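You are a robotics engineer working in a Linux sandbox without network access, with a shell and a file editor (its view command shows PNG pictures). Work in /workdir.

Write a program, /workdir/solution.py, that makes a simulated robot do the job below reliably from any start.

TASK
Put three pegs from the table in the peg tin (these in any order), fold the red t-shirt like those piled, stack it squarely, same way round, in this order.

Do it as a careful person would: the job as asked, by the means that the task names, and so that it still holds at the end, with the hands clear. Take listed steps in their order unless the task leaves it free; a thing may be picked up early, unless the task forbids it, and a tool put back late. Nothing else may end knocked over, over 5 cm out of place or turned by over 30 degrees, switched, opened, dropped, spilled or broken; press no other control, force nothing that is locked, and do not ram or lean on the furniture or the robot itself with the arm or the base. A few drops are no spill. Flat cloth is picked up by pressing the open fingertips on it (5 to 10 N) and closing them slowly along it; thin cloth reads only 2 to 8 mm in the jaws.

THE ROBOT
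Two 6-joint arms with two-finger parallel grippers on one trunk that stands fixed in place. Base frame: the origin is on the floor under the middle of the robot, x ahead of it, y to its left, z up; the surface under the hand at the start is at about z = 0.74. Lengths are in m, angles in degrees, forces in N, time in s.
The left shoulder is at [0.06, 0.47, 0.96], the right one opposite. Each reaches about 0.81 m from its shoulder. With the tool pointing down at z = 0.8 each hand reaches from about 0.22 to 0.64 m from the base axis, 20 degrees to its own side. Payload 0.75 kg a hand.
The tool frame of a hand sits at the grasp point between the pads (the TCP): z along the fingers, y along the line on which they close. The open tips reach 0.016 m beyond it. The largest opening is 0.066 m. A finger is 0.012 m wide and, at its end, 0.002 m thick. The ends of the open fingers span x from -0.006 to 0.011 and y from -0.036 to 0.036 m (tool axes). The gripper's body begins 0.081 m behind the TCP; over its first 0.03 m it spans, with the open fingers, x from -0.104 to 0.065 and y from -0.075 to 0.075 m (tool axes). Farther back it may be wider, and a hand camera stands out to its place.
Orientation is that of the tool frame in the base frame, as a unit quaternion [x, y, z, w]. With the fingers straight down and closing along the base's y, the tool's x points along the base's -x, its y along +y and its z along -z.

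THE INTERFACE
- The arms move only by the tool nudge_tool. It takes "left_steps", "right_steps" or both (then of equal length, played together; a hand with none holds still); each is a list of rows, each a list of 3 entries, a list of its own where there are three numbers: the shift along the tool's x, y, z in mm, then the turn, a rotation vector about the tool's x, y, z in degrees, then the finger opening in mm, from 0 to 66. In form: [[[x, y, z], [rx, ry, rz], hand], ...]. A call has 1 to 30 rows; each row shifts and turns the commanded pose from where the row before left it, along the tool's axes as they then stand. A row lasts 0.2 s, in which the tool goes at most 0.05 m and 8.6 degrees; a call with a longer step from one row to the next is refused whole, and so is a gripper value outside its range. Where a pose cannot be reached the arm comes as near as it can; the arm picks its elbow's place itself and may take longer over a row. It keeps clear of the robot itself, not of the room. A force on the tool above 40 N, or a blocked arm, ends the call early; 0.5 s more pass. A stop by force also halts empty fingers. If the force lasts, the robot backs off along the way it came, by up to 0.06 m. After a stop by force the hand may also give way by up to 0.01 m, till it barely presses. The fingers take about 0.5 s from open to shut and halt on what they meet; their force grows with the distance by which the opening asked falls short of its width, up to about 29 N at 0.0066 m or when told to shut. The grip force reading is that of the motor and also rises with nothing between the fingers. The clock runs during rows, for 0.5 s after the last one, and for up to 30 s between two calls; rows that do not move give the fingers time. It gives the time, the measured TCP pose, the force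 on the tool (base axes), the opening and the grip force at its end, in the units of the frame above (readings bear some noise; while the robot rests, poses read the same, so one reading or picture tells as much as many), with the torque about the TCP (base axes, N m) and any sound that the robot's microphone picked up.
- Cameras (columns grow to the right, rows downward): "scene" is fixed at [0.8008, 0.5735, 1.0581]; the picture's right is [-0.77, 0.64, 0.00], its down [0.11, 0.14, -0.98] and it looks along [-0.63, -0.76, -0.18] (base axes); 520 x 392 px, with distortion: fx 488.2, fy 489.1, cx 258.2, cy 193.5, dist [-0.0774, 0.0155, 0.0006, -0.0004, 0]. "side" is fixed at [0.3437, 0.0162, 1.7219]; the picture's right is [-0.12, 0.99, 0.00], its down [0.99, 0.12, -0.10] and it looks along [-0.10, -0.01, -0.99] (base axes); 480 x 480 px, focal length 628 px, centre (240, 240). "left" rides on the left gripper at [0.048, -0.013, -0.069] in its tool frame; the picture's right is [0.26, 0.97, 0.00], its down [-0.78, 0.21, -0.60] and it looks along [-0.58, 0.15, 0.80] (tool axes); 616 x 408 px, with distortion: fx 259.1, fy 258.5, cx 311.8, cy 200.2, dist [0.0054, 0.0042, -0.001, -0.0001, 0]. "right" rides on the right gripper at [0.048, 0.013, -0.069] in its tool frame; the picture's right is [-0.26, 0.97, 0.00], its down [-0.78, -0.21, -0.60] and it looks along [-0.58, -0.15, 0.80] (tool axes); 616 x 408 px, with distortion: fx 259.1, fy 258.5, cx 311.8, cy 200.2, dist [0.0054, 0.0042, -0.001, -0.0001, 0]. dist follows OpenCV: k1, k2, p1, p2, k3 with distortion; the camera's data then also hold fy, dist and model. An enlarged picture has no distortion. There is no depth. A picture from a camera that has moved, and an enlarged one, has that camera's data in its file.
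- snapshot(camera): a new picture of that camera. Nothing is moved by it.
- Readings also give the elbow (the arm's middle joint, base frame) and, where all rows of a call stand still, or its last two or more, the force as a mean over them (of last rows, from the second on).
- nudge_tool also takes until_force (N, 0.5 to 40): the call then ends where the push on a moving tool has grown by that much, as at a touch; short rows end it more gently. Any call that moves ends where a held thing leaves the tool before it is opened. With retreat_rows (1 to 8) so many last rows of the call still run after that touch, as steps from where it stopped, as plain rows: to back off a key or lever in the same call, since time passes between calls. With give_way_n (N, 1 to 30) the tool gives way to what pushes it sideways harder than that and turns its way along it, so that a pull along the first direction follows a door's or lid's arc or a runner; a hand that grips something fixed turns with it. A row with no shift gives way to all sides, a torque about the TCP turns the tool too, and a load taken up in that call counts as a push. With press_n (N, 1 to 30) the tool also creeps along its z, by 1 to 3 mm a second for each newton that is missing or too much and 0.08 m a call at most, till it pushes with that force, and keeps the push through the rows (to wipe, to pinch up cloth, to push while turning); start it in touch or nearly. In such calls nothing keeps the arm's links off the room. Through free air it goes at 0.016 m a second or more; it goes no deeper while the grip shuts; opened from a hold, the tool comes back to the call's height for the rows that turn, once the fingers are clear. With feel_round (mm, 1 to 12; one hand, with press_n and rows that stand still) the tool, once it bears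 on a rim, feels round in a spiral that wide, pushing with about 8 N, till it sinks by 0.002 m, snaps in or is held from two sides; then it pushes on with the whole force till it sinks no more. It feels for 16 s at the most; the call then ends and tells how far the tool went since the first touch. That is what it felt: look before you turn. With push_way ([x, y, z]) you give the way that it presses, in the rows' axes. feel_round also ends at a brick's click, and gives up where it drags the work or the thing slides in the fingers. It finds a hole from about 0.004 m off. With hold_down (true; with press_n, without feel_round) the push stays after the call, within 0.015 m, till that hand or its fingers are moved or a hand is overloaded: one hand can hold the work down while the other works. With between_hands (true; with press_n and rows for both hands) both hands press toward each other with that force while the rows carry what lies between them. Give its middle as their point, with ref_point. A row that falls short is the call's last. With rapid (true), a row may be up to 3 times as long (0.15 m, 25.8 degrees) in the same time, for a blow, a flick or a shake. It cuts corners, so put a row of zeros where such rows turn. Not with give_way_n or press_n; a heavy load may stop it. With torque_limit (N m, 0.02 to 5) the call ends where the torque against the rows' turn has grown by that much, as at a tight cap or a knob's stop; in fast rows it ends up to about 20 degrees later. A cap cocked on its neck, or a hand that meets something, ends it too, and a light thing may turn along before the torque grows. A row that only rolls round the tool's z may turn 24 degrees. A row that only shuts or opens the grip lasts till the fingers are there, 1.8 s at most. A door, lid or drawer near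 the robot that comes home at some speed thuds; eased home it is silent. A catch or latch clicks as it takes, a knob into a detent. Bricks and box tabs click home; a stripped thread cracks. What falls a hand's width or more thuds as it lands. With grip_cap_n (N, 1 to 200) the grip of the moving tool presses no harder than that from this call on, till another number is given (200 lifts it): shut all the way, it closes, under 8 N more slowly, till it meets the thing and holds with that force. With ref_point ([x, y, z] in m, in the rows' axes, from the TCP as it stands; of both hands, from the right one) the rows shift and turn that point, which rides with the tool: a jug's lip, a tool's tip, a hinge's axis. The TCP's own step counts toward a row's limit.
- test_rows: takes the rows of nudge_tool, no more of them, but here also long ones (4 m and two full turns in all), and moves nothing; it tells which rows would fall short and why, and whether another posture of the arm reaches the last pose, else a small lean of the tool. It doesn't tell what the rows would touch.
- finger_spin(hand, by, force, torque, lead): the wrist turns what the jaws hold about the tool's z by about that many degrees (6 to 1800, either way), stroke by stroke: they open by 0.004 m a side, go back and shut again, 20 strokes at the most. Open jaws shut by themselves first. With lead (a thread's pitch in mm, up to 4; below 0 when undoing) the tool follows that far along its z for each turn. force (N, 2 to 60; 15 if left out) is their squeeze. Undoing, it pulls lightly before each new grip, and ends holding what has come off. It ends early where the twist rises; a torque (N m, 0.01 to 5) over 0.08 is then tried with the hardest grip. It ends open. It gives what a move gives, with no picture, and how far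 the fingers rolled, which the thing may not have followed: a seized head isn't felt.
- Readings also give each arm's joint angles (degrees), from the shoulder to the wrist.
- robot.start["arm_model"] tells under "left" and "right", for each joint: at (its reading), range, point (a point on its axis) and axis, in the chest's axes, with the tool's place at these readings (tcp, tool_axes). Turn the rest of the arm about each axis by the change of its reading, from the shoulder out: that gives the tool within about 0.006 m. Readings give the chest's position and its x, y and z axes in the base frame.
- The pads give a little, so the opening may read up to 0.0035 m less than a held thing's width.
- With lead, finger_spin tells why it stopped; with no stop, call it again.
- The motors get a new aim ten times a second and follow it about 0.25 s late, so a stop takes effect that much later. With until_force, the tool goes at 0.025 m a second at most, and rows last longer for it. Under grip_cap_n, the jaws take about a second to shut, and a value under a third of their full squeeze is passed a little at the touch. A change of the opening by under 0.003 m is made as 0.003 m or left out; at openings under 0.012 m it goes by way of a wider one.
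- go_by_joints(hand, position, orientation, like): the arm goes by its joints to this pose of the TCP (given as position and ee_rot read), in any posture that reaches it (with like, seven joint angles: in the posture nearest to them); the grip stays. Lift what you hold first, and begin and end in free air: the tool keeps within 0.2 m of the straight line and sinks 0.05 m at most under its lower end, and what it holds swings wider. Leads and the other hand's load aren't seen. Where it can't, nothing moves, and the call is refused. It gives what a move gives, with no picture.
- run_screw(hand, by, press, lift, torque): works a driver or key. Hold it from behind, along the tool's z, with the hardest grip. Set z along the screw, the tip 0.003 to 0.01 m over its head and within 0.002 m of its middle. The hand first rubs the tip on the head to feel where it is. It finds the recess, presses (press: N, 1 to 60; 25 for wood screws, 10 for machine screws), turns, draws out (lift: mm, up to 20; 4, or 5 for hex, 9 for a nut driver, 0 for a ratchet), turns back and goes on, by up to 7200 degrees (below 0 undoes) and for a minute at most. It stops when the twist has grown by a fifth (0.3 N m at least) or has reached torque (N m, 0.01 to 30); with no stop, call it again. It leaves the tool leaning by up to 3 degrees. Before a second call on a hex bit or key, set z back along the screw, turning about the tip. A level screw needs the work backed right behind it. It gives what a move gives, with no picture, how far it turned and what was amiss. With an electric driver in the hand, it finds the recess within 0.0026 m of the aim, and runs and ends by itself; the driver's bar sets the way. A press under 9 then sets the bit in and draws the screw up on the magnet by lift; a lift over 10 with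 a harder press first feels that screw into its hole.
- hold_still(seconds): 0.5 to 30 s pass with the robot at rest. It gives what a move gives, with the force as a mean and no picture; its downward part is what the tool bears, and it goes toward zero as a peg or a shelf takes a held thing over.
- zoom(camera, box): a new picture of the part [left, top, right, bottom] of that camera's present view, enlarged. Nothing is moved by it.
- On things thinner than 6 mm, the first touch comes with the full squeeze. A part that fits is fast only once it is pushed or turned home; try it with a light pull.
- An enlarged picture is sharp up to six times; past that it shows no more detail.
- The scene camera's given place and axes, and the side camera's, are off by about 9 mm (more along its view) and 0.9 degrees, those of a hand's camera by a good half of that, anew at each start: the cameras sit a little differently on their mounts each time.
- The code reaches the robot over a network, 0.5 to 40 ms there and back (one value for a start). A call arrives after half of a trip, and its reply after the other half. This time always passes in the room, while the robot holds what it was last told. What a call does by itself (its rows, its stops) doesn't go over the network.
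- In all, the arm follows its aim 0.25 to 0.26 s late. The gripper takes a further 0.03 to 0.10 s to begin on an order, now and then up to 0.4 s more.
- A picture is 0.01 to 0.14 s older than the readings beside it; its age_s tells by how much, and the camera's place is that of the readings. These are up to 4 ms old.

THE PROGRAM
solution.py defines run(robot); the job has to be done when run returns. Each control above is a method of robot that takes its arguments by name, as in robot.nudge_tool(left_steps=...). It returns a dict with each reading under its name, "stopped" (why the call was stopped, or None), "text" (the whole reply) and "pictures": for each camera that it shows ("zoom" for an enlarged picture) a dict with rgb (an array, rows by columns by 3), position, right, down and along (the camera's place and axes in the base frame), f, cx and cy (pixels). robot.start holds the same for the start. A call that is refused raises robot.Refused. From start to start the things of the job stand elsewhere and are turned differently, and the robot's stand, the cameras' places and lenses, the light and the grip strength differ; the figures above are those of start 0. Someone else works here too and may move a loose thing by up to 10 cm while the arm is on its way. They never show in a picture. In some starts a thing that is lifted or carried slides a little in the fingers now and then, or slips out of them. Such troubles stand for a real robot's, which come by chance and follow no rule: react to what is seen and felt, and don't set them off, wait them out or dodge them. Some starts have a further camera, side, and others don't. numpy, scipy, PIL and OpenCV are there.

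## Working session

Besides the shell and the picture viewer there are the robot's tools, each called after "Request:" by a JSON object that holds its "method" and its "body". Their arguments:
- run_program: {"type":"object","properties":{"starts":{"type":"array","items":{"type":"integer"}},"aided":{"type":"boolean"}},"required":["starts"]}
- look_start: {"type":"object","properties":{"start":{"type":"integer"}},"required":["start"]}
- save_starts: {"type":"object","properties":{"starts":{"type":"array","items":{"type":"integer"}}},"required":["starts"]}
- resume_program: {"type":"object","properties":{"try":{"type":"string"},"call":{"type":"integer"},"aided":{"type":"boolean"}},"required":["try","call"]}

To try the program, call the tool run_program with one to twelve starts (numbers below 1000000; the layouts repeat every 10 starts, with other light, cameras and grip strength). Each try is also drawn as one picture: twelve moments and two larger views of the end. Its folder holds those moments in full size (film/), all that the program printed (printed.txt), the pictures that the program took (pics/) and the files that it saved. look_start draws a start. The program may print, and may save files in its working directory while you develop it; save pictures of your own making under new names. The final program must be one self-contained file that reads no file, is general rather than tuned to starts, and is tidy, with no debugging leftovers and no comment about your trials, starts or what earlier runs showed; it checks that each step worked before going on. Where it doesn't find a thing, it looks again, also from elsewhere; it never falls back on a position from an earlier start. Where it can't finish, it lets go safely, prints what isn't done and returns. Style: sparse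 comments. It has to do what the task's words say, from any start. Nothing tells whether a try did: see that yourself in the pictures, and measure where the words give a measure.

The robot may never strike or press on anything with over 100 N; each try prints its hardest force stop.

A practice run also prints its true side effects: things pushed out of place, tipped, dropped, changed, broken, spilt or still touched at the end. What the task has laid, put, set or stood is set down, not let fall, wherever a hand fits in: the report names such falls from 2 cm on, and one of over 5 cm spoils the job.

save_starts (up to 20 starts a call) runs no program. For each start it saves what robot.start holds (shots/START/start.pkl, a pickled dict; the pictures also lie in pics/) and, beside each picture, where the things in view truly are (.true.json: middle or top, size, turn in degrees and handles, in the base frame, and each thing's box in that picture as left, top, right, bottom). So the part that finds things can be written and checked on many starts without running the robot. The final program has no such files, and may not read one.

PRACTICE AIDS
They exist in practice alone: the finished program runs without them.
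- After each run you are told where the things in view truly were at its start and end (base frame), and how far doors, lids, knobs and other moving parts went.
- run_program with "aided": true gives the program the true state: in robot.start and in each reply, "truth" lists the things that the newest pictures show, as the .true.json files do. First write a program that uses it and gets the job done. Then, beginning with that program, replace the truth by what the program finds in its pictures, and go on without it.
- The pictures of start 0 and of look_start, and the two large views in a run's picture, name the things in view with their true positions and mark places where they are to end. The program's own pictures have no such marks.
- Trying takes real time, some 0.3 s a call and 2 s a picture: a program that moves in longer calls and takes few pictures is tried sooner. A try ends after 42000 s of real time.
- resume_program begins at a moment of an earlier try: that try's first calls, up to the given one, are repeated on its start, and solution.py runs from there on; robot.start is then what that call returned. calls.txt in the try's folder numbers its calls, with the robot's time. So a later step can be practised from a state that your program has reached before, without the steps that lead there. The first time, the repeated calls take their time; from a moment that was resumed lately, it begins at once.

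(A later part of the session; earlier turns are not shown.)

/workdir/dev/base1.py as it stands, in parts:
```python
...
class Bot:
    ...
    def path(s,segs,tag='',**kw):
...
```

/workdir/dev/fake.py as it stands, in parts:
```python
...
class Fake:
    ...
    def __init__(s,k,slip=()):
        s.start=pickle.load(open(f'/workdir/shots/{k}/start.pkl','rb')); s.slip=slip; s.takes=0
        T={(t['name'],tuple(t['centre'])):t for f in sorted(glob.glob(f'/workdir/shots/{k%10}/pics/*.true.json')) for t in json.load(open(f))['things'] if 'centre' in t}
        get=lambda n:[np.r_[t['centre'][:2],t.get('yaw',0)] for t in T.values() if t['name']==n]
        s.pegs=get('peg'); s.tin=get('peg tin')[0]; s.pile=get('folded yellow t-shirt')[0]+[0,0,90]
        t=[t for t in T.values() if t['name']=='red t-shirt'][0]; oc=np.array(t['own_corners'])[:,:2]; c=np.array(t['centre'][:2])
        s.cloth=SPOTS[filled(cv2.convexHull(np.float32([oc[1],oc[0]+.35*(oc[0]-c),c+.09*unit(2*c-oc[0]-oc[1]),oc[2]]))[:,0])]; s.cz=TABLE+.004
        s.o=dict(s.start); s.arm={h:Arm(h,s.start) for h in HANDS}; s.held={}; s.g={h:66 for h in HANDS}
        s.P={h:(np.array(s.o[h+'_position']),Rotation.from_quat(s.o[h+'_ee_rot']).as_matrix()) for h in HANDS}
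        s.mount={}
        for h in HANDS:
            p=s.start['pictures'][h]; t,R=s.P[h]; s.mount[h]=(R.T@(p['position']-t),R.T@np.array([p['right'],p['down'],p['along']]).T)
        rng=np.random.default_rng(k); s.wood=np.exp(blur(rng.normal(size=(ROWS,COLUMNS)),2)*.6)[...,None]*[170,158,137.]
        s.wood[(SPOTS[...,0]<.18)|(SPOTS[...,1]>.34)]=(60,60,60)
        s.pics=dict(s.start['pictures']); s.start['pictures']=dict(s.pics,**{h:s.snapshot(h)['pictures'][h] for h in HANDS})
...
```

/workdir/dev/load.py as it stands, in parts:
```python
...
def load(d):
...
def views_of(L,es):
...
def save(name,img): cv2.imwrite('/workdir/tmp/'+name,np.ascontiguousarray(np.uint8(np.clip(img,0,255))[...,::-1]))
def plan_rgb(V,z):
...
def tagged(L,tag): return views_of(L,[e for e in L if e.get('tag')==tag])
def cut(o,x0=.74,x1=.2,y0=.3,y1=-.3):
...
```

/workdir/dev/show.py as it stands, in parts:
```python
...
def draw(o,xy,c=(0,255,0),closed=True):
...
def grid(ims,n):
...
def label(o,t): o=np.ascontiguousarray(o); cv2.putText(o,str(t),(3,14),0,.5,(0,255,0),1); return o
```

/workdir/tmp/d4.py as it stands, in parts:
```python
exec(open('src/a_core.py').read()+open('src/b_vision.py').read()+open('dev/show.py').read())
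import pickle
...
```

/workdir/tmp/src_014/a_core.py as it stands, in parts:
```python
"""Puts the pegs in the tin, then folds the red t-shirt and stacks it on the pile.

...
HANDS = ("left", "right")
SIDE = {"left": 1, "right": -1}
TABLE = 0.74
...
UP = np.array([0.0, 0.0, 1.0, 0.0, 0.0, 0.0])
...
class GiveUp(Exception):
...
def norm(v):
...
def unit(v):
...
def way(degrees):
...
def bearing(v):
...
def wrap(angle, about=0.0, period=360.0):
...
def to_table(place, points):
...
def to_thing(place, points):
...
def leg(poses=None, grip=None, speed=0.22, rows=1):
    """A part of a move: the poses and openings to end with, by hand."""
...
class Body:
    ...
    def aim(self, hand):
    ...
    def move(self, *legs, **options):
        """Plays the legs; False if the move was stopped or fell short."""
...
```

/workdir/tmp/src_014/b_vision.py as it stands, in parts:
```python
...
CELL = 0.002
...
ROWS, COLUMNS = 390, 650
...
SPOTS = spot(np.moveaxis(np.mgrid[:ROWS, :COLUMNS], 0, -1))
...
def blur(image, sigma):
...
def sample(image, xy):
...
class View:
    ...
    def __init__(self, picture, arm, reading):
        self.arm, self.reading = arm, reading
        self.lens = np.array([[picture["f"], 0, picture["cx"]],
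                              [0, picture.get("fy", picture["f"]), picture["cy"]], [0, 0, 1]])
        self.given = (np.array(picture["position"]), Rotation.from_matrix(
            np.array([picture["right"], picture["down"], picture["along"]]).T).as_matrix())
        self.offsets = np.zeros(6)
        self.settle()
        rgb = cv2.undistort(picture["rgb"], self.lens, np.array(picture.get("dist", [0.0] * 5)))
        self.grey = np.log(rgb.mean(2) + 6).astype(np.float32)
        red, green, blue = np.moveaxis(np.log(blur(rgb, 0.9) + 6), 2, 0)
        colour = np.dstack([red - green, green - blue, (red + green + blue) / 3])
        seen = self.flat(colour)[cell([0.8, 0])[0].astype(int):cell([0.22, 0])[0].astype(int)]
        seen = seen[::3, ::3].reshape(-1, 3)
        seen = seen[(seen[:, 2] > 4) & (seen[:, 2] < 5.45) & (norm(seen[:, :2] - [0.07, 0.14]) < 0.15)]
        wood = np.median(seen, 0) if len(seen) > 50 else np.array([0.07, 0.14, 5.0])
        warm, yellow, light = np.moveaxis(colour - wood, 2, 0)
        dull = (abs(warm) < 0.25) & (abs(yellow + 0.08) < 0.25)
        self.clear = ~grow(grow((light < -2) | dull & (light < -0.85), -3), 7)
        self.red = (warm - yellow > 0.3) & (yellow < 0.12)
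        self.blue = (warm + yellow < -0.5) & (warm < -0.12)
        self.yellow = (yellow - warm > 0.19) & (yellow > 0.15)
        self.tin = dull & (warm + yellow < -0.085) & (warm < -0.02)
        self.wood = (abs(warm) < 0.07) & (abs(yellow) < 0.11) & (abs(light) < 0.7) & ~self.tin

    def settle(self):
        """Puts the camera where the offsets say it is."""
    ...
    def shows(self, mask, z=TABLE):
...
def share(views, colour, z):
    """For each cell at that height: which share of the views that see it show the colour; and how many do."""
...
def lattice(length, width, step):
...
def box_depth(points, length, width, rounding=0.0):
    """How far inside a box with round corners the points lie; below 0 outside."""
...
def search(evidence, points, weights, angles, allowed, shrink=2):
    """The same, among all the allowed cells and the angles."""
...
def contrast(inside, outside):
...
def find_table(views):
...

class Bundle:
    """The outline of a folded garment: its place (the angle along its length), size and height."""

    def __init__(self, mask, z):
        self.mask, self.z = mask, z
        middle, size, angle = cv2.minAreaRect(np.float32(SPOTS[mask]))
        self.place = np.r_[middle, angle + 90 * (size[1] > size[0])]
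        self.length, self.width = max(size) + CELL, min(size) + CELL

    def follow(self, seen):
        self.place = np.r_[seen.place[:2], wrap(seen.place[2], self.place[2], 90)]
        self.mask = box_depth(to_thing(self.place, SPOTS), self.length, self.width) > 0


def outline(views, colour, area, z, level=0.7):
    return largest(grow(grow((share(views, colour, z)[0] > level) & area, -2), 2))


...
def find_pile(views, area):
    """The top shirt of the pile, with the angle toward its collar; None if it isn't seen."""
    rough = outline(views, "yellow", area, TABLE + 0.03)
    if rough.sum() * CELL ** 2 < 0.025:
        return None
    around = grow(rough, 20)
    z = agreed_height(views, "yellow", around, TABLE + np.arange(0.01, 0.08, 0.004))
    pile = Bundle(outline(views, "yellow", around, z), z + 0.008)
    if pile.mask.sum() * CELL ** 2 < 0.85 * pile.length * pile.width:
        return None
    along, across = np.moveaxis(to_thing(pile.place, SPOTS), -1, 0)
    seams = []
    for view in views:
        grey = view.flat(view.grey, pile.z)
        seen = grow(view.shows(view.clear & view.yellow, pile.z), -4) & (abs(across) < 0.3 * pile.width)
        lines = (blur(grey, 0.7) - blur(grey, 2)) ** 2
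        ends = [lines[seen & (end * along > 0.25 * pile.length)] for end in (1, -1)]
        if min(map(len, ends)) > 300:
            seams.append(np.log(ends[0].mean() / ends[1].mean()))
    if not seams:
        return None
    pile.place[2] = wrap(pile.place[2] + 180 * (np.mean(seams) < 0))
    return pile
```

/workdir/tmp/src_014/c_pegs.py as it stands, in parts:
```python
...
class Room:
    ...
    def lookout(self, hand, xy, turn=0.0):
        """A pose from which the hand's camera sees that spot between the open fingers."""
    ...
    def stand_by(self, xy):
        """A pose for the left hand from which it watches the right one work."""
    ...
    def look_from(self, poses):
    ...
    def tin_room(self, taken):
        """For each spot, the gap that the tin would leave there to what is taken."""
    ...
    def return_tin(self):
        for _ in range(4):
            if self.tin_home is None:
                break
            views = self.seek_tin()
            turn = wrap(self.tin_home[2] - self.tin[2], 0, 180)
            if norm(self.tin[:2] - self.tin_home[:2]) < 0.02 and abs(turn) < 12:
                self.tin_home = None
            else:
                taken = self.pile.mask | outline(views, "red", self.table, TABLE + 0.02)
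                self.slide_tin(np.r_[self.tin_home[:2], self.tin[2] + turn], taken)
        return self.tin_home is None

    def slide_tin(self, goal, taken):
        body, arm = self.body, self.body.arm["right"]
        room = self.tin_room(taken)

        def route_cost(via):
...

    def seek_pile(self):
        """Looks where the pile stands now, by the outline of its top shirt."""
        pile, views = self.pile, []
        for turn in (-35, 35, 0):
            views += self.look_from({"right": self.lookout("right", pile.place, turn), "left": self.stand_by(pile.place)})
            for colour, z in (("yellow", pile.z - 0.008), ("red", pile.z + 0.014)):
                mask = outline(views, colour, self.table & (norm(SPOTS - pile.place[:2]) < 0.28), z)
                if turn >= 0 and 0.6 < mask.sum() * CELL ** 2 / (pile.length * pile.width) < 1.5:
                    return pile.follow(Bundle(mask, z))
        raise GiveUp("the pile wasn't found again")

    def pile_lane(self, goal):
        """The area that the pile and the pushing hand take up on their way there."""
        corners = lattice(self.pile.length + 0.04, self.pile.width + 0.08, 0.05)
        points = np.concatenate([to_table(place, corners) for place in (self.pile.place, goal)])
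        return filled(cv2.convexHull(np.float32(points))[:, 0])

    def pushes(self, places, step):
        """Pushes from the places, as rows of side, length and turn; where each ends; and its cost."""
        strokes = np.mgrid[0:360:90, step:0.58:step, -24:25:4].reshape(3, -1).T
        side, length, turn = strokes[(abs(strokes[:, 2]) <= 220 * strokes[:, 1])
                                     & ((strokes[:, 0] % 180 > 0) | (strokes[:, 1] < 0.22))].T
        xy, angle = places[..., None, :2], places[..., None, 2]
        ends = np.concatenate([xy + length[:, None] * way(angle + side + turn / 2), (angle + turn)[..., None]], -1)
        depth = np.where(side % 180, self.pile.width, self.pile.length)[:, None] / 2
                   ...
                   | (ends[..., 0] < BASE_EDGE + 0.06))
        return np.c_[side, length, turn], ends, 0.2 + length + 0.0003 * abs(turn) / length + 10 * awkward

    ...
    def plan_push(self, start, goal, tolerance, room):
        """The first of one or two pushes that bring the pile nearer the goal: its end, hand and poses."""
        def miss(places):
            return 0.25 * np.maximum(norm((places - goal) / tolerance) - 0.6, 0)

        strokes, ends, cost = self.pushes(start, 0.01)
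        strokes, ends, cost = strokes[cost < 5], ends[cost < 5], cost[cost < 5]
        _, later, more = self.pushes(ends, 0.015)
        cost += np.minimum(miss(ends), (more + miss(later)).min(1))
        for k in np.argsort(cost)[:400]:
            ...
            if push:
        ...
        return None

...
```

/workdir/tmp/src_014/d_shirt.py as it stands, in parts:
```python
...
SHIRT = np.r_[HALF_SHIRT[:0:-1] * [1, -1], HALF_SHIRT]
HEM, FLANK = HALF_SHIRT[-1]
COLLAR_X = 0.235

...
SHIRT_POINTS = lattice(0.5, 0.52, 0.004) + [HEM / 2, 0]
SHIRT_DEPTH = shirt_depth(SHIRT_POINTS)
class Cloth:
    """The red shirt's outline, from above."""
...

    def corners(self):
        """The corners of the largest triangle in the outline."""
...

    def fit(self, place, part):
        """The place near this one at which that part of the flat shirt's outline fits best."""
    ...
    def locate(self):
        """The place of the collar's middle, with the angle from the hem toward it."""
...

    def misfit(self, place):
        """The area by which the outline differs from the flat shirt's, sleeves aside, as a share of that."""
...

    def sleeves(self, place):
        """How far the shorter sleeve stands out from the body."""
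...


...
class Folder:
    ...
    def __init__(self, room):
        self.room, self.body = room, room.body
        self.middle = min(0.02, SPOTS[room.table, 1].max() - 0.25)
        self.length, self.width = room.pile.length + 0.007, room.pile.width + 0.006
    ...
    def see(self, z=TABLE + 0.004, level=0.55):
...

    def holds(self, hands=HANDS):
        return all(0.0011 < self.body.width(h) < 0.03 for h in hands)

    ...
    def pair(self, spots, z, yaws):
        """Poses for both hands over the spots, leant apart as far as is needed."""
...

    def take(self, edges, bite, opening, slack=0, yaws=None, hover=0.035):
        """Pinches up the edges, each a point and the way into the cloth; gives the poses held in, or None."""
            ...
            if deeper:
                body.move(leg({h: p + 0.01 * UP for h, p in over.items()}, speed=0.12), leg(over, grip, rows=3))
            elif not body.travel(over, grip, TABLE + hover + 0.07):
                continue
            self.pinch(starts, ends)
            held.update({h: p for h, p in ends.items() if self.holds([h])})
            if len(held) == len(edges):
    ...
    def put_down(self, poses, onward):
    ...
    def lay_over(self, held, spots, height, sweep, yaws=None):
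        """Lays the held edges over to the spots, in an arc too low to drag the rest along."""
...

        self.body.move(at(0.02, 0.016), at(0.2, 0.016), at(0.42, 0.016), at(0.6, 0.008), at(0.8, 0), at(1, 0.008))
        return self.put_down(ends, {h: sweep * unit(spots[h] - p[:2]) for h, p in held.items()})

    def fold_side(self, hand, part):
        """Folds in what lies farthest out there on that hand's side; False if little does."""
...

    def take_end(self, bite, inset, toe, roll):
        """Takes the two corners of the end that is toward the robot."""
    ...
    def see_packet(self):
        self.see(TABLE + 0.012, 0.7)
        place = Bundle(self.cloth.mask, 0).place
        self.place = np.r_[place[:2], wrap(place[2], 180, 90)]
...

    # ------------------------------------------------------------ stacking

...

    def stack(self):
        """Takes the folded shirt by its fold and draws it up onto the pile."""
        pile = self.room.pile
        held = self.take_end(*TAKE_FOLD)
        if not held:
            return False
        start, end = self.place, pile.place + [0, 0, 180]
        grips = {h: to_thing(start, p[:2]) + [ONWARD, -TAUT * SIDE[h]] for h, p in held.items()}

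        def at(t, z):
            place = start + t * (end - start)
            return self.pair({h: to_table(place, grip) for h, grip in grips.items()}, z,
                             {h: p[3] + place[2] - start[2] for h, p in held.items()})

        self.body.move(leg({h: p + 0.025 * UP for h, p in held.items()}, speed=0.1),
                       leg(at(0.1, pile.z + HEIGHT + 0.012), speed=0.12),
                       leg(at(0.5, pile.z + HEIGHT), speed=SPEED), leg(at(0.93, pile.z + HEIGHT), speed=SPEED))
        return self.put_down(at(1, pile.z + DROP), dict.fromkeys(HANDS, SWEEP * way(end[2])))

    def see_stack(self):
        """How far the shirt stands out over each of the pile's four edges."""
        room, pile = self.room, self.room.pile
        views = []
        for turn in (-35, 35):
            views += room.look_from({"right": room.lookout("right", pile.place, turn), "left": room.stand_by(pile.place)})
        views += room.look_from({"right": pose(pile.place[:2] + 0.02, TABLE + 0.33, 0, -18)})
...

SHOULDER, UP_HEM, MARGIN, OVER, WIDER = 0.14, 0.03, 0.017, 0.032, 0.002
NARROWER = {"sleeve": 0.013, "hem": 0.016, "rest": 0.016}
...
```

View /workdir/tmp/a.png

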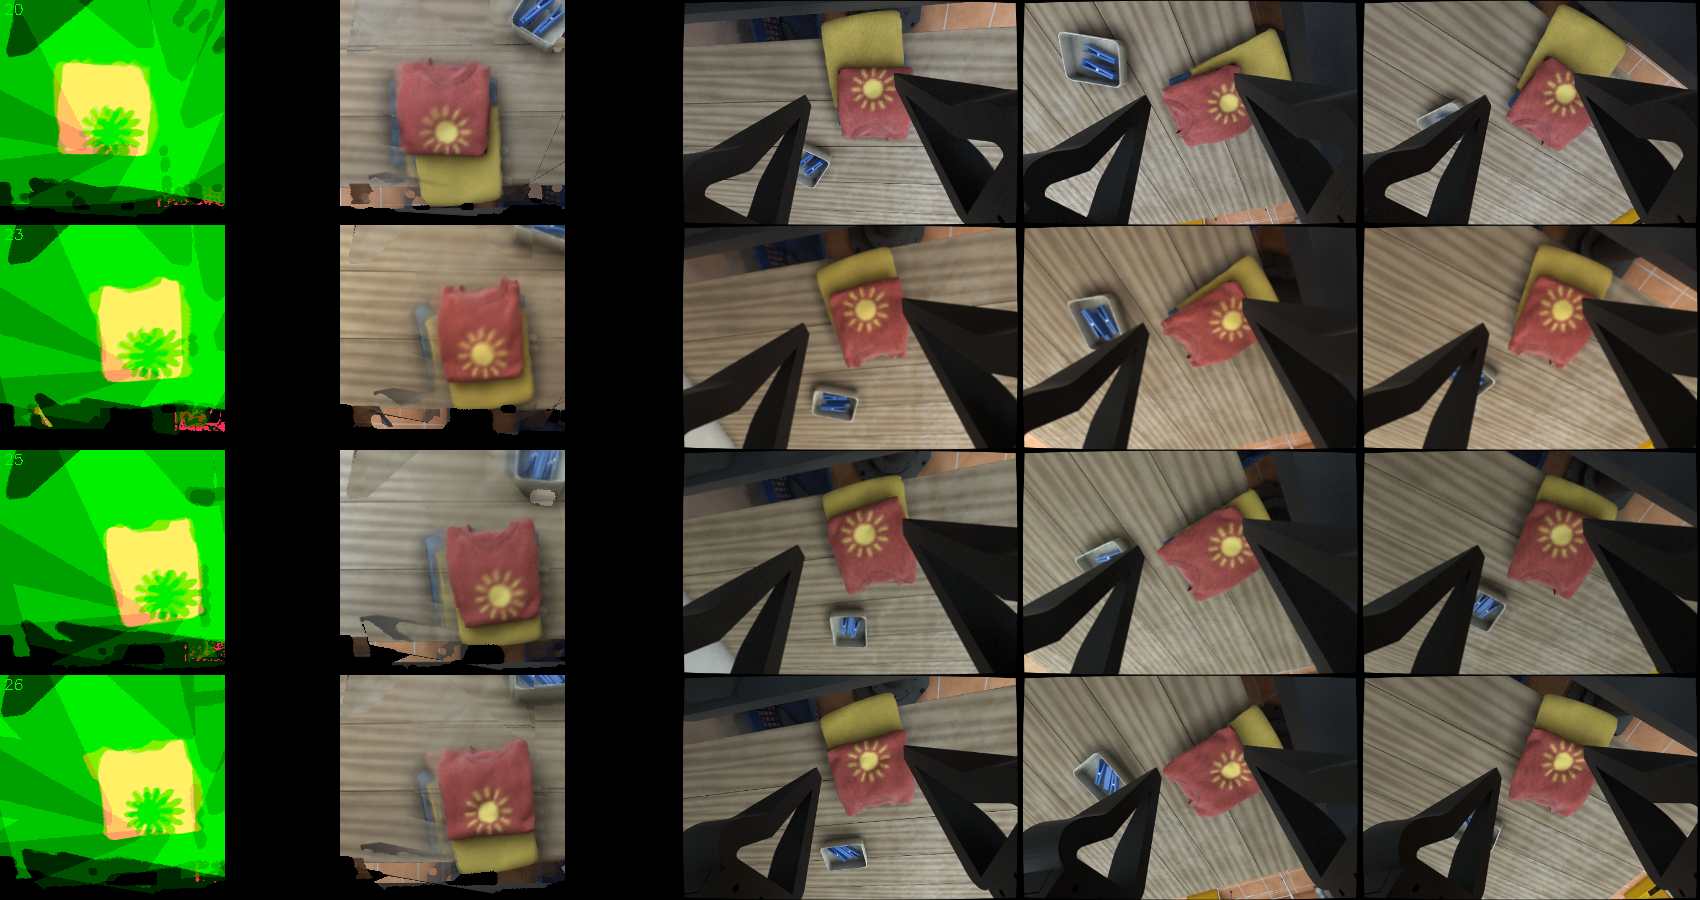

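```bash
cd /workdir; python - <<'E'
import re
def sub(f,a,b,n=1):
    s=open(f).read(); assert s.count(a)>=1,(f,a); open(f,'w').write(s.replace(a,b,n))
def between(f,a,b,new):
    s=open(f).read(); i=s.index(a); j=s.index(b,i); open(f,'w').write(s[:i]+new+s[j:])
V='src/b_vision.py'; C='src/c_pegs.py'; D='src/d_shirt.py'; R='src/e_run.py'
sub(V,"        self.tin = dull &","        self.stacked = self.red | self.yellow\n        self.tin = dull &")
between(V,"class Bundle:","def outline(",'''def bounds(mask):
    """The place (with the angle along its length), length and width of the least box round the mask."""
    middle, size, angle = cv2.minAreaRect(np.float32(SPOTS[mask]))
    return np.r_[middle, angle + 90 * (size[1] > size[0])], max(size) + CELL, min(size) + CELL


class Pile:
    """The pile of folded shirts: its place, its size, the height of its top and the colour of that."""

    def __init__(self, mask, z):
        self.place, self.length, self.width = bounds(mask)
        self.z, self.colour = z, "yellow"

    @property
    def mask(self):
        return box_depth(to_thing(self.place, SPOTS), self.length, self.width) > 0

    def follow(self, views):
        """Finds the pile again near its last place; False if it isn't seen there."""
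        part, _ = share(views, self.colour, self.z - 0.008 * (self.colour == "yellow"))
        points = lattice(self.length + 0.04, self.width + 0.04, 0.004)
        depth = box_depth(points, self.length, self.width)
        place, score = search(blur(part > 0.7, 1.5), points, contrast((depth > 0) & (depth < 0.02), depth < 0),
                              self.place[2] + np.arange(-32, 33, 4), norm(SPOTS - self.place[:2]) < 0.18)
        if score > 0.55:
            self.place = place
        return score > 0.55


''')
sub(V,'''    pile = Bundle(outline(views, "yellow", around, z), z + 0.008)
    if pile.mask.sum() * CELL ** 2 < 0.85 * pile.length * pile.width:
        return None
''','''    top = outline(views, "yellow", around, z)
    pile = Pile(top, z + 0.008)
    if top.sum() * CELL ** 2 < 0.85 * pile.length * pile.width or not pile.follow(views):
        return None
''')
between(C,"    def seek_pile(self):","    def pile_lane(",'''    def seek_pile(self):
        pile, views = self.pile, []
        for turn in (-35, 35, 0, -60):
            views += self.look_from({"right": self.lookout("right", pile.place, turn), "left": self.stand_by(pile.place)})
            if len(views) > 2 and pile.follow(views):
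                return views
        raise GiveUp("the pile wasn't found again")

''')
sub(C,"0.2 + length + 0.0003 * abs(turn) / length + 10 * awkward","0.2 + length + 1.2 * length ** 2 + 0.0003 * abs(turn) / length + 10 * awkward")
sub(C,'''        def miss(places):
            return 0.25 * np.maximum(norm((places - goal) / tolerance) - 0.6, 0)
''','''        def miss(places, length=0.0):
            return 0.25 * np.maximum(norm((places - goal) / tolerance) - 0.6, 0) + 2 * np.maximum(length - 0.2, 0)
''')
sub(C,'''        _, later, more = self.pushes(ends, 0.015)
        cost += np.minimum(miss(ends), (more + miss(later)).min(1))''','''        seconds, later, more = self.pushes(ends, 0.015)
        cost += np.minimum(miss(ends, strokes[:, 1]), (more + miss(later, seconds[:, 1])).min(1))''')
sub(C,'''            turn = wrap(self.tin_home[2] - self.tin[2], 0, 180)
            if norm(self.tin[:2] - self.tin_home[:2]) < 0.02 and abs(turn) < 12:
                self.tin_home = None
            else:
                taken = self.pile.mask | outline(views, "red", self.table, TABLE + 0.02)
                self.slide_tin(np.r_[self.tin_home[:2], self.tin[2] + turn], taken)
''','''            taken = self.pile.mask | outline(views, "red", self.table, TABLE + 0.02)
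            if norm(self.tin[:2] - self.tin_home[:2]) < 0.02 and abs(self.tin_home[2] - self.tin[2]) < 12:
                self.tin_home = None
            elif sample(self.tin_room(taken), self.tin_home[None, :2])[0] > 0:
                self.slide_tin(self.tin_home, taken)
            else:
                break
''')
# shirt
sub(D,"COLLAR_X = 0.235","COLLAR_X = 0.228")
sub(D,"min(0.02, SPOTS","min(0.006, SPOTS")
sub(D,'''    def corners(self):''','''    def depth(self, point, inward):
        """How far the point lies inside the edge, going that way into the cloth."""
        steps = np.arange(0, 0.07, 0.001)
        return steps[sample(np.float32(self.mask), point - steps[:, None] * inward) > 0.5].max(initial=0.01)

    def corners(self):''')
between(D,"    def misfit(self, place):","    def sleeves(",'''    def locate_hem(self):
        """The same, going by the lower part alone."""
        lower = SHIRT_POINTS[:, 0] < -0.25
        band, middle = lower & (abs(SHIRT_DEPTH) < 0.025), np.array([-0.34, 0])
        rough, _ = search(self.evidence, SHIRT_POINTS[band] - middle, np.sign(SHIRT_DEPTH[band]),
                          range(-180, 180, 6), self.mask, 3)
        return self.fit(np.r_[to_table(rough, -middle), rough[2]], lower)

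    def misfit(self, place, below=0.0):
        """The area by which the outline differs from the flat shirt's, sleeves aside, as a share of that."""
        u, v = SHIRT_POINTS.T
        body = ((abs(v) < FLANK - 0.005) | (u < -0.22)) & (u < (below or 1))
        wrong = (2 * sample(np.float32(self.mask), to_table(place, SHIRT_POINTS)) - 1) * SHIRT_DEPTH < -0.003
        return (wrong & body).sum() / ((SHIRT_DEPTH > 0) & body).sum()

''')
sub(D,'''    def holds(self, hands=HANDS):
        return all(0.0011 < self.body.width(h) < 0.03 for h in hands)''','''    def holds(self, hands=HANDS, least=0.0006):
        return all(least < self.body.width(h) < 0.012 for h in hands)''')
sub(D,"yaws=None, hover=0.035):","yaws=None, hover=0.035, firm=0.0013):")
sub(D,'''                body.move(leg({h: p + 0.01 * UP for h, p in over.items()}, speed=0.12), leg(over, grip, rows=3))
''','''                body.move(leg({h: body.aim(h) + 0.006 * UP for h in over}, dict.fromkeys(over, 20), rows=2),
                          leg({h: p + 0.01 * UP for h, p in over.items()}, speed=0.12), leg(over, grip, rows=2))
''')
sub(D,"if self.holds([h])})","if self.holds([h], firm)})")
sub(D,'''        self.body.move(at(0.02, 0.016), at(0.2, 0.016), at(0.42, 0.016), at(0.6, 0.008), at(0.8, 0), at(1, 0.008))
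        return self.put_down(ends, {h: sweep * unit(spots[h] - p[:2]) for h, p in held.items()})
''','''        arrived = self.body.move(at(0.02, 0.016), at(0.2, 0.016), at(0.42, 0.016), at(0.6, 0.008), at(0.8, 0), at(1, 0.008))
        if not arrived and all(norm(self.body.aim(h)[:2] - p[:2]) < 1.3 * half[h] for h, p in held.items()):
            ends, sweep = {h: p + 0.01 * UP for h, p in held.items()}, -sweep / 2
        self.put_down(ends, {h: sweep * unit(spots[h] - p[:2]) for h, p in held.items()})
''')
between(D,"    def take_end(","    # ------------------------------------------------------------ stacking",'''    def take_end(self, bite, inset, toe, margin):
        """Takes the two corners of the end that is toward the robot."""
        (u, v), grips = self.outline(), {}
        top = np.percentile(u, 99.7)
        for h in HANDS:
            at = -SIDE[h] * (np.percentile(-SIDE[h] * v[abs(top - u - bite - 0.01) < 0.015], 99) - inset)
            end = top if toe else u[abs(v - at) < 0.008].max()
            grips[h] = to_table(self.place, [end - bite, at]), -way(self.place[2] - SIDE[h] * toe)
        depth = max(self.cloth.depth(*grip) for grip in grips.values())
        edges = {h: (point - depth * inward, inward) for h, (point, inward) in grips.items()}
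        yaws = {h: wrap(bearing(inward) + 90, -90, 180) for h, (_, inward) in grips.items()}
        return self.take(edges, depth, depth + margin, 20, yaws, 0.06, FIRM)

    def fold_over(self):
        """Lays the shoulders over onto the hem, so that the chest shows."""
        held = self.take_end(*TAKE_SHOULDERS)
        if held:
            u, v = self.outline()
            top, hem = np.percentile(u, [99.8, 1])
            aside = np.diff([np.percentile(v[abs(u - at) < 0.03], [2, 98]).mean() for at in (top - 0.07, hem + 0.06)])
            spots = {h: to_table(self.place, to_thing(self.place, p[:2]) * [-1, 1]
                                 + np.r_[2 * (top - self.length - OVER), aside - WIDER * SIDE[h]]) for h, p in held.items()}
            self.lay_over(held, spots, *LAY, dict.fromkeys(HANDS, -90))

    def see_packet(self):
        self.see(TABLE + 0.012, 0.7)
        place = bounds(self.cloth.mask)[0]
        self.place = np.r_[place[:2], wrap(place[2], 180, 90)]
        return np.ptp(self.outline(), axis=1)

    def fold(self):
        for hand in HANDS:
            for part in NARROWER:
                self.fold_side(hand, part)
        if abs(self.outline()[1]).max() > self.width / 2 + 0.025:
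            raise GiveUp("the shirt's sides didn't stay folded in")
        for _ in range(3):
            self.fold_over()
            length, width = self.see_packet()
            if length < -HEM - 0.06:
                break
        if length > self.length + 0.06:
            raise GiveUp("the shirt wasn't folded over")

''')
between(D,"    def stack(self):","    def see_stack(",'''    def stack(self):
        """Takes the folded shirt by its fold and draws it up onto the pile, with only its end trailing."""
        pile = self.room.pile
        held = self.take_end(*TAKE_FOLD)
        if not held:
            return False
        start = np.r_[to_table(self.place, [self.outline()[0].max(), 0]), self.place[2]]
        end = np.r_[to_table(pile.place, [-self.length / 2 - ONWARD, 0]), pile.place[2] + 180]
        grips = {h: to_thing(start, p[:2]) - [0, TAUT * SIDE[h]] for h, p in held.items()}

        def at(short, height):
            t = 1 - short / norm((end - start)[:2])
            place = start + t * (end - start)
            return self.pair({h: to_table(place, grip) for h, grip in grips.items()}, pile.z + height,
                             {h: p[3] + place[2] - start[2] for h, p in held.items()})

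        self.body.move(leg({h: p + 0.03 * UP for h, p in held.items()}, speed=0.1),
                       *[leg(at(*stop), speed=SPEED) for stop in PATH[:2]])
        for stop in PATH[2:]:
            self.body.move(leg(at(*stop), speed=SPEED))
        self.put_down(at(0, DROP), dict.fromkeys(HANDS, SWEEP * way(end[2])))
        pile.colour = "stacked"
        return True

''')
s=open(D).read(); i=s.index("SHOULDER, UP_HEM")
open(D,'w').write(s[:i]+'''def path(height, radius):
    short = 0.209 - np.sqrt(radius ** 2 - height ** 2)
    return [(0.225, height - 0.03), (0.5 * (0.209 + short), height + 0.005), (short, height),
            (0.45 * short, 0.55 * height + 0.012), (0.008, 0.035)]


SHOULDER, UP_HEM, OVER, WIDER, FIRM = 0.14, 0.04, 0.02, 0.002, 0.0019
NARROWER = {"sleeve": 0.011, "hem": 0.015, "rest": 0.015}
TAKE_SHOULDERS = 0.048, 0.02, 30, 0.011
LAY = 0.03, 0.026
TAKE_FOLD = 0.022, 0.018, 0, 0.014
GAP, ONWARD, TAUT, SPEED, DROP, SWEEP = 0.033, 0.0, 0.002, 0.14, 0.018, 0.014
PATH = path(0.12, 0.185)
''')
E
sed -i 's/Bundle(self.cloth.mask, 0).place/bounds(self.cloth.mask)[0]/' src/d_shirt.py; grep -n "Bundle\|pile.mask\b.*=" src/*.py | head
cat > tmp/u1.py <<'E'
exec(open('/workdir/dev/load.py').read())
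import os
area=np.ones((ROWS,COLUMNS),bool)&(SPOTS[...,0]>.17)
for d in sys.argv[1:]:
    L=load(d); T={}; groups=[]
    V=views_of(L,[e for e in L if 'survey' in e['who'] and e['pictures']][:12]); off=[e for e in L if e['who'].startswith('seek_tin') or 'seek_tin' in e['who']][0]['offsets']
    for v in V: v.arm.offsets=off[v.hand]; v.settle()
    pile=find_pile(V,find_table(V)); y=[t for t in L[0]['truth']+L[12]['truth'] if 'yellow' in t['name']][0]
    out=[np.round((pile.place-np.r_[y['centre'][:2],y['yaw']+90])*[1e3,1e3,1]).tolist()]
    cur=[]
    for e in L:
        for t in e.get('truth') or []: T[t['name']]=t
        if e['who'].startswith('seek_pile'):
            if e['pictures']: cur.append(e)
        elif cur:
            y=T['folded yellow t-shirt']; b=T['folded blue t-shirt']; tr=np.r_[y['centre'][:2],y['yaw']+90]
            pile.colour='stacked' if 'return' in cur[0]['who'] else 'yellow'; pile.place=tr+[.03,-.02,7]
            ok=pile.follow(views_of(L,cur[:4])); out.append((pile.colour[0],bool(ok),np.round((pile.place-tr)*[1e3,1e3,1]).tolist())); cur=[]
    print(d,round(pile.length,3),round(pile.width,3),*out)
E
python tmp/u1.py 014_start20 014_start23 014_start25 014_start26 014_start29 013_start21 013_start23 013_start25
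```

```text
014_start20 0.22 0.182 [0.0, -0.0, 1.0] ('y', True, [-1.0, -0.0, 1.0]) ('y', True, [-3.0, 1.0, 1.0]) ('s', True, [74.0, 15.0, 4.0])
014_start23 0.221 0.181 [-3.0, -5.0, 1.0] ('y', True, [-4.0, -5.0, 0.0]) ('y', True, [-0.0, -7.0, -1.0]) ('y', True, [3.0, -4.0, -0.0]) ('s', False, [30.0, -20.0, 7.0])
014_start25 0.222 0.184 [-7.0, -4.0, 2.0] ('y', True, [-7.0, -2.0, 2.0]) ('y', True, [-9.0, -2.0, 1.0]) ('y', True, [-9.0, -1.0, 1.0]) ('s', True, [3.0, 4.0, -2.0])
014_start26 0.222 0.185 [2.0, 0.0, 1.0] ('y', True, [0.0, 3.0, 2.0]) ('y', True, [-0.0, 2.0, 1.0]) ('y', True, [-1.0, 2.0, 0.0]) ('s', False, [30.0, -20.0, 7.0])
014_start29 0.219 0.182 [-4.0, -0.0, 2.0] ('y', True, [-5.0, 0.0, 1.0]) ('y', True, [-7.0, 1.0, 2.0]) ('y', True, [-7.0, 2.0, 1.0]) ('y', True, [-8.0, 1.0, 1.0]) ('s', False, [30.0, -20.0, 7.0]) ('s', False, [30.0, -20.0, 7.0]) ('s', False, [30.0, -20.0, 7.0]) ('s', False, [30.0, -20.0, 7.0]) ('s', False, [30.0, -20.0, 7.0]) ('s', False, [30.0, -20.0, 7.0])
013_start21 0.222 0.182 [0.0, 2.0, 2.0]
013_start23 0.223 0.182 [-3.0, -4.0, 1.0]
013_start25 0.222 0.185 [-8.0, -4.0, 2.0]
```

```bash
cd /workdir; sed -i 's/score > 0.55/score > 0.4/g' src/b_vision.py; cat > tmp/u2.py <<'E'
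exec(open('/workdir/dev/load.py').read())
import os,re
ims=[]
for d in sys.argv[1:]:
    L=load(d)
    for tag in [t for t in dict.fromkeys(e['tag'] for e in L if e.get('tag') and 'right' in e['pictures']) if re.search(r'spread',t)][1:]:
        V=tagged(L,tag)
        t=[t for e in L if e['n']<=V[-1].e['n']+2 for t in e.get('truth') or [] if t['name']=='red t-shirt'][-1]
        c=Cloth(V,(SPOTS[...,0]>.19)&(SPOTS[...,1]<.42),TABLE+.004,.55); p=c.locate(); m=c.misfit(p)
        if m<.06: continue
        q=c.locate_hem(); mh=c.misfit(q,-.25)
        hem=np.array(t['own_corners'])[:2,:2]; err=lambda p:cdist(hem,to_table(p,[[HEM,FLANK],[HEM,-FLANK]])).min(1).max()
        print(d,tag,f'whole {m:.2f} (lower {c.misfit(p,-.25):.2f}) err {err(p):.3f} | hem {mh:.3f} err {err(q):.3f} whole-at-hem {c.misfit(q):.2f} sleeves {c.sleeves(p):.3f}')
        o=np.uint8(plan_rgb(V,.746)); draw(o,to_table(p,SHIRT),(0,255,0)); draw(o,to_table(q,SHIRT),(0,0,255))
        for x in np.array(t['own_corners'])[:2,:2]: draw(o,x,(255,255,0))
        ims.append(label(cv2.resize(cut(o,.76,.2,.31,-.25),(220,220)),f'{d[1:3]}.{d[9:]} {tag[:5]} {m:.2f} {mh:.2f}'))
save('a.png',grid(ims,7))
E
python tmp/u2.py $(ls runs | grep '^01[34]_')
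```

```text
013_start21 4.spread whole 0.21 (lower 0.42) err 0.132 | hem 0.044 err 0.107 whole-at-hem 0.20 sleeves 0.034
013_start21 5.spread whole 0.18 (lower 0.30) err 0.073 | hem 0.001 err 0.016 whole-at-hem 0.10 sleeves 0.011
013_start22 4.spread whole 0.18 (lower 0.29) err 0.117 | hem 0.081 err 0.404 whole-at-hem 0.18 sleeves 0.004
013_start22 5.spread whole 0.26 (lower 0.32) err 0.094 | hem 0.001 err 0.013 whole-at-hem 0.16 sleeves -0.012
013_start23 4.spread whole 0.13 (lower 0.27) err 0.101 | hem 0.040 err 0.053 whole-at-hem 0.16 sleeves 0.050
013_start24 4.spread whole 0.15 (lower 0.27) err 0.088 | hem 0.092 err 0.064 whole-at-hem 0.16 sleeves 0.004
013_start24 5.spread whole 0.16 (lower 0.26) err 0.065 | hem 0.001 err 0.012 whole-at-hem 0.09 sleeves 0.015
013_start25 4.spread whole 0.13 (lower 0.28) err 0.091 | hem 0.020 err 0.044 whole-at-hem 0.15 sleeves 0.044
013_start26 4.spread whole 0.13 (lower 0.28) err 0.086 | hem 0.032 err 0.040 whole-at-hem 0.16 sleeves 0.051
013_start27 3.spread whole 0.79 (lower 0.55) err 0.178 | hem 0.525 err 0.202 whole-at-hem 0.78 sleeves -0.156
013_start27 5.spread whole 0.78 (lower 0.54) err 0.181 | hem 0.522 err 0.203 whole-at-hem 0.78 sleeves -0.156
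013_start27 7.spread whole 0.80 (lower 0.57) err 0.174 | hem 0.529 err 0.199 whole-at-hem 0.78 sleeves -0.156
013_start27 9.spread whole 0.80 (lower 0.57) err 0.174 | hem 0.531 err 0.198 whole-at-hem 0.78 sleeves -0.156
013_start27 11.spread whole 0.79 (lower 0.56) err 0.178 | hem 0.528 err 0.201 whole-at-hem 0.78 sleeves -0.156
013_start27 13.spread whole 0.78 (lower 0.54) err 0.181 | hem 0.524 err 0.202 whole-at-hem 0.78 sleeves -0.156
013_start27 15.spread whole 0.78 (lower 0.55) err 0.185 | hem 0.523 err 0.201 whole-at-hem 0.78 sleeves -0.156
013_start27 17.spread whole 0.79 (lower 0.55) err 0.180 | hem 0.526 err 0.200 whole-at-hem 0.78 sleeves -0.156
013_start28 4.spread whole 0.16 (lower 0.34) err 0.115 | hem 0.041 err 0.097 whole-at-hem 0.18 sleeves 0.054
013_start30 4.spread whole 0.09 (lower 0.20) err 0.103 | hem 0.014 err 0.064 whole-at-hem 0.10 sleeves 0.050
013_start31 4.spread whole 0.09 (lower 0.19) err 0.083 | hem 0.005 err 0.042 whole-at-hem 0.09 sleeves 0.034
014_start20 4.spread whole 0.11 (lower 0.23) err 0.094 | hem 0.003 err 0.051 whole-at-hem 0.11 sleeves 0.051
014_start21 4.spread whole 0.19 (lower 0.39) err 0.112 | hem 0.073 err 0.300 whole-at-hem 0.24 sleeves 0.021
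014_start22 4.spread whole 0.17 (lower 0.27) err 0.064 | hem 0.090 err 0.060 whole-at-hem 0.19 sleeves 0.031
014_start22 5.spread whole 0.20 (lower 0.26) err 0.076 | hem 0.011 err 0.018 whole-at-hem 0.13 sleeves -0.009
014_start22 6.spread whole 0.51 (lower 0.63) err 0.199 | hem 0.002 err 0.014 whole-at-hem 0.17 sleeves -0.055
014_start22 8.spread whole 0.40 (lower 0.76) err 0.439 | hem 0.023 err 0.006 whole-at-hem 0.32 sleeves -0.017
014_start22 10.spread whole 0.35 (lower 0.68) err 0.160 | hem 0.052 err 0.074 whole-at-hem 0.30 sleeves 0.045
014_start22 12.spread whole 0.24 (lower 0.30) err 0.097 | hem 0.096 err 0.049 whole-at-hem 0.21 sleeves -0.019
014_start22 13.spread whole 0.39 (lower 0.78) err 0.432 | hem 0.156 err 0.268 whole-at-hem 0.40 sleeves 0.045
014_start22 15.spread whole 0.37 (lower 0.74) err 0.438 | hem 0.157 err 0.267 whole-at-hem 0.39 sleeves 0.036
014_start23 4.spread whole 0.08 (lower 0.18) err 0.056 | hem 0.008 err 0.027 whole-at-hem 0.09 sleeves 0.039
014_start24 4.spread whole 0.16 (lower 0.36) err 0.112 | hem 0.036 err 0.075 whole-at-hem 0.18 sleeves 0.027
014_start25 4.spread whole 0.14 (lower 0.30) err 0.097 | hem 0.022 err 0.047 whole-at-hem 0.17 sleeves 0.055
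014_start26 4.spread whole 0.11 (lower 0.24) err 0.089 | hem 0.005 err 0.044 whole-at-hem 0.11 sleeves 0.038
014_start27 4.spread whole 0.12 (lower 0.25) err 0.109 | hem 0.021 err 0.054 whole-at-hem 0.13 sleeves 0.036
014_start28 4.spread whole 0.10 (lower 0.23) err 0.077 | hem 0.015 err 0.054 whole-at-hem 0.12 sleeves 0.045
014_start29 4.spread whole 0.06 (lower 0.13) err 0.045 | hem 0.012 err 0.025 whole-at-hem 0.06 sleeves 0.057
014_start30 4.spread whole 0.10 (lower 0.21) err 0.090 | hem 0.012 err 0.052 whole-at-hem 0.10 sleeves 0.035
014_start31 4.spread whole 0.08 (lower 0.18) err 0.080 | hem 0.006 err 0.041 whole-at-hem 0.09 sleeves 0.034
```

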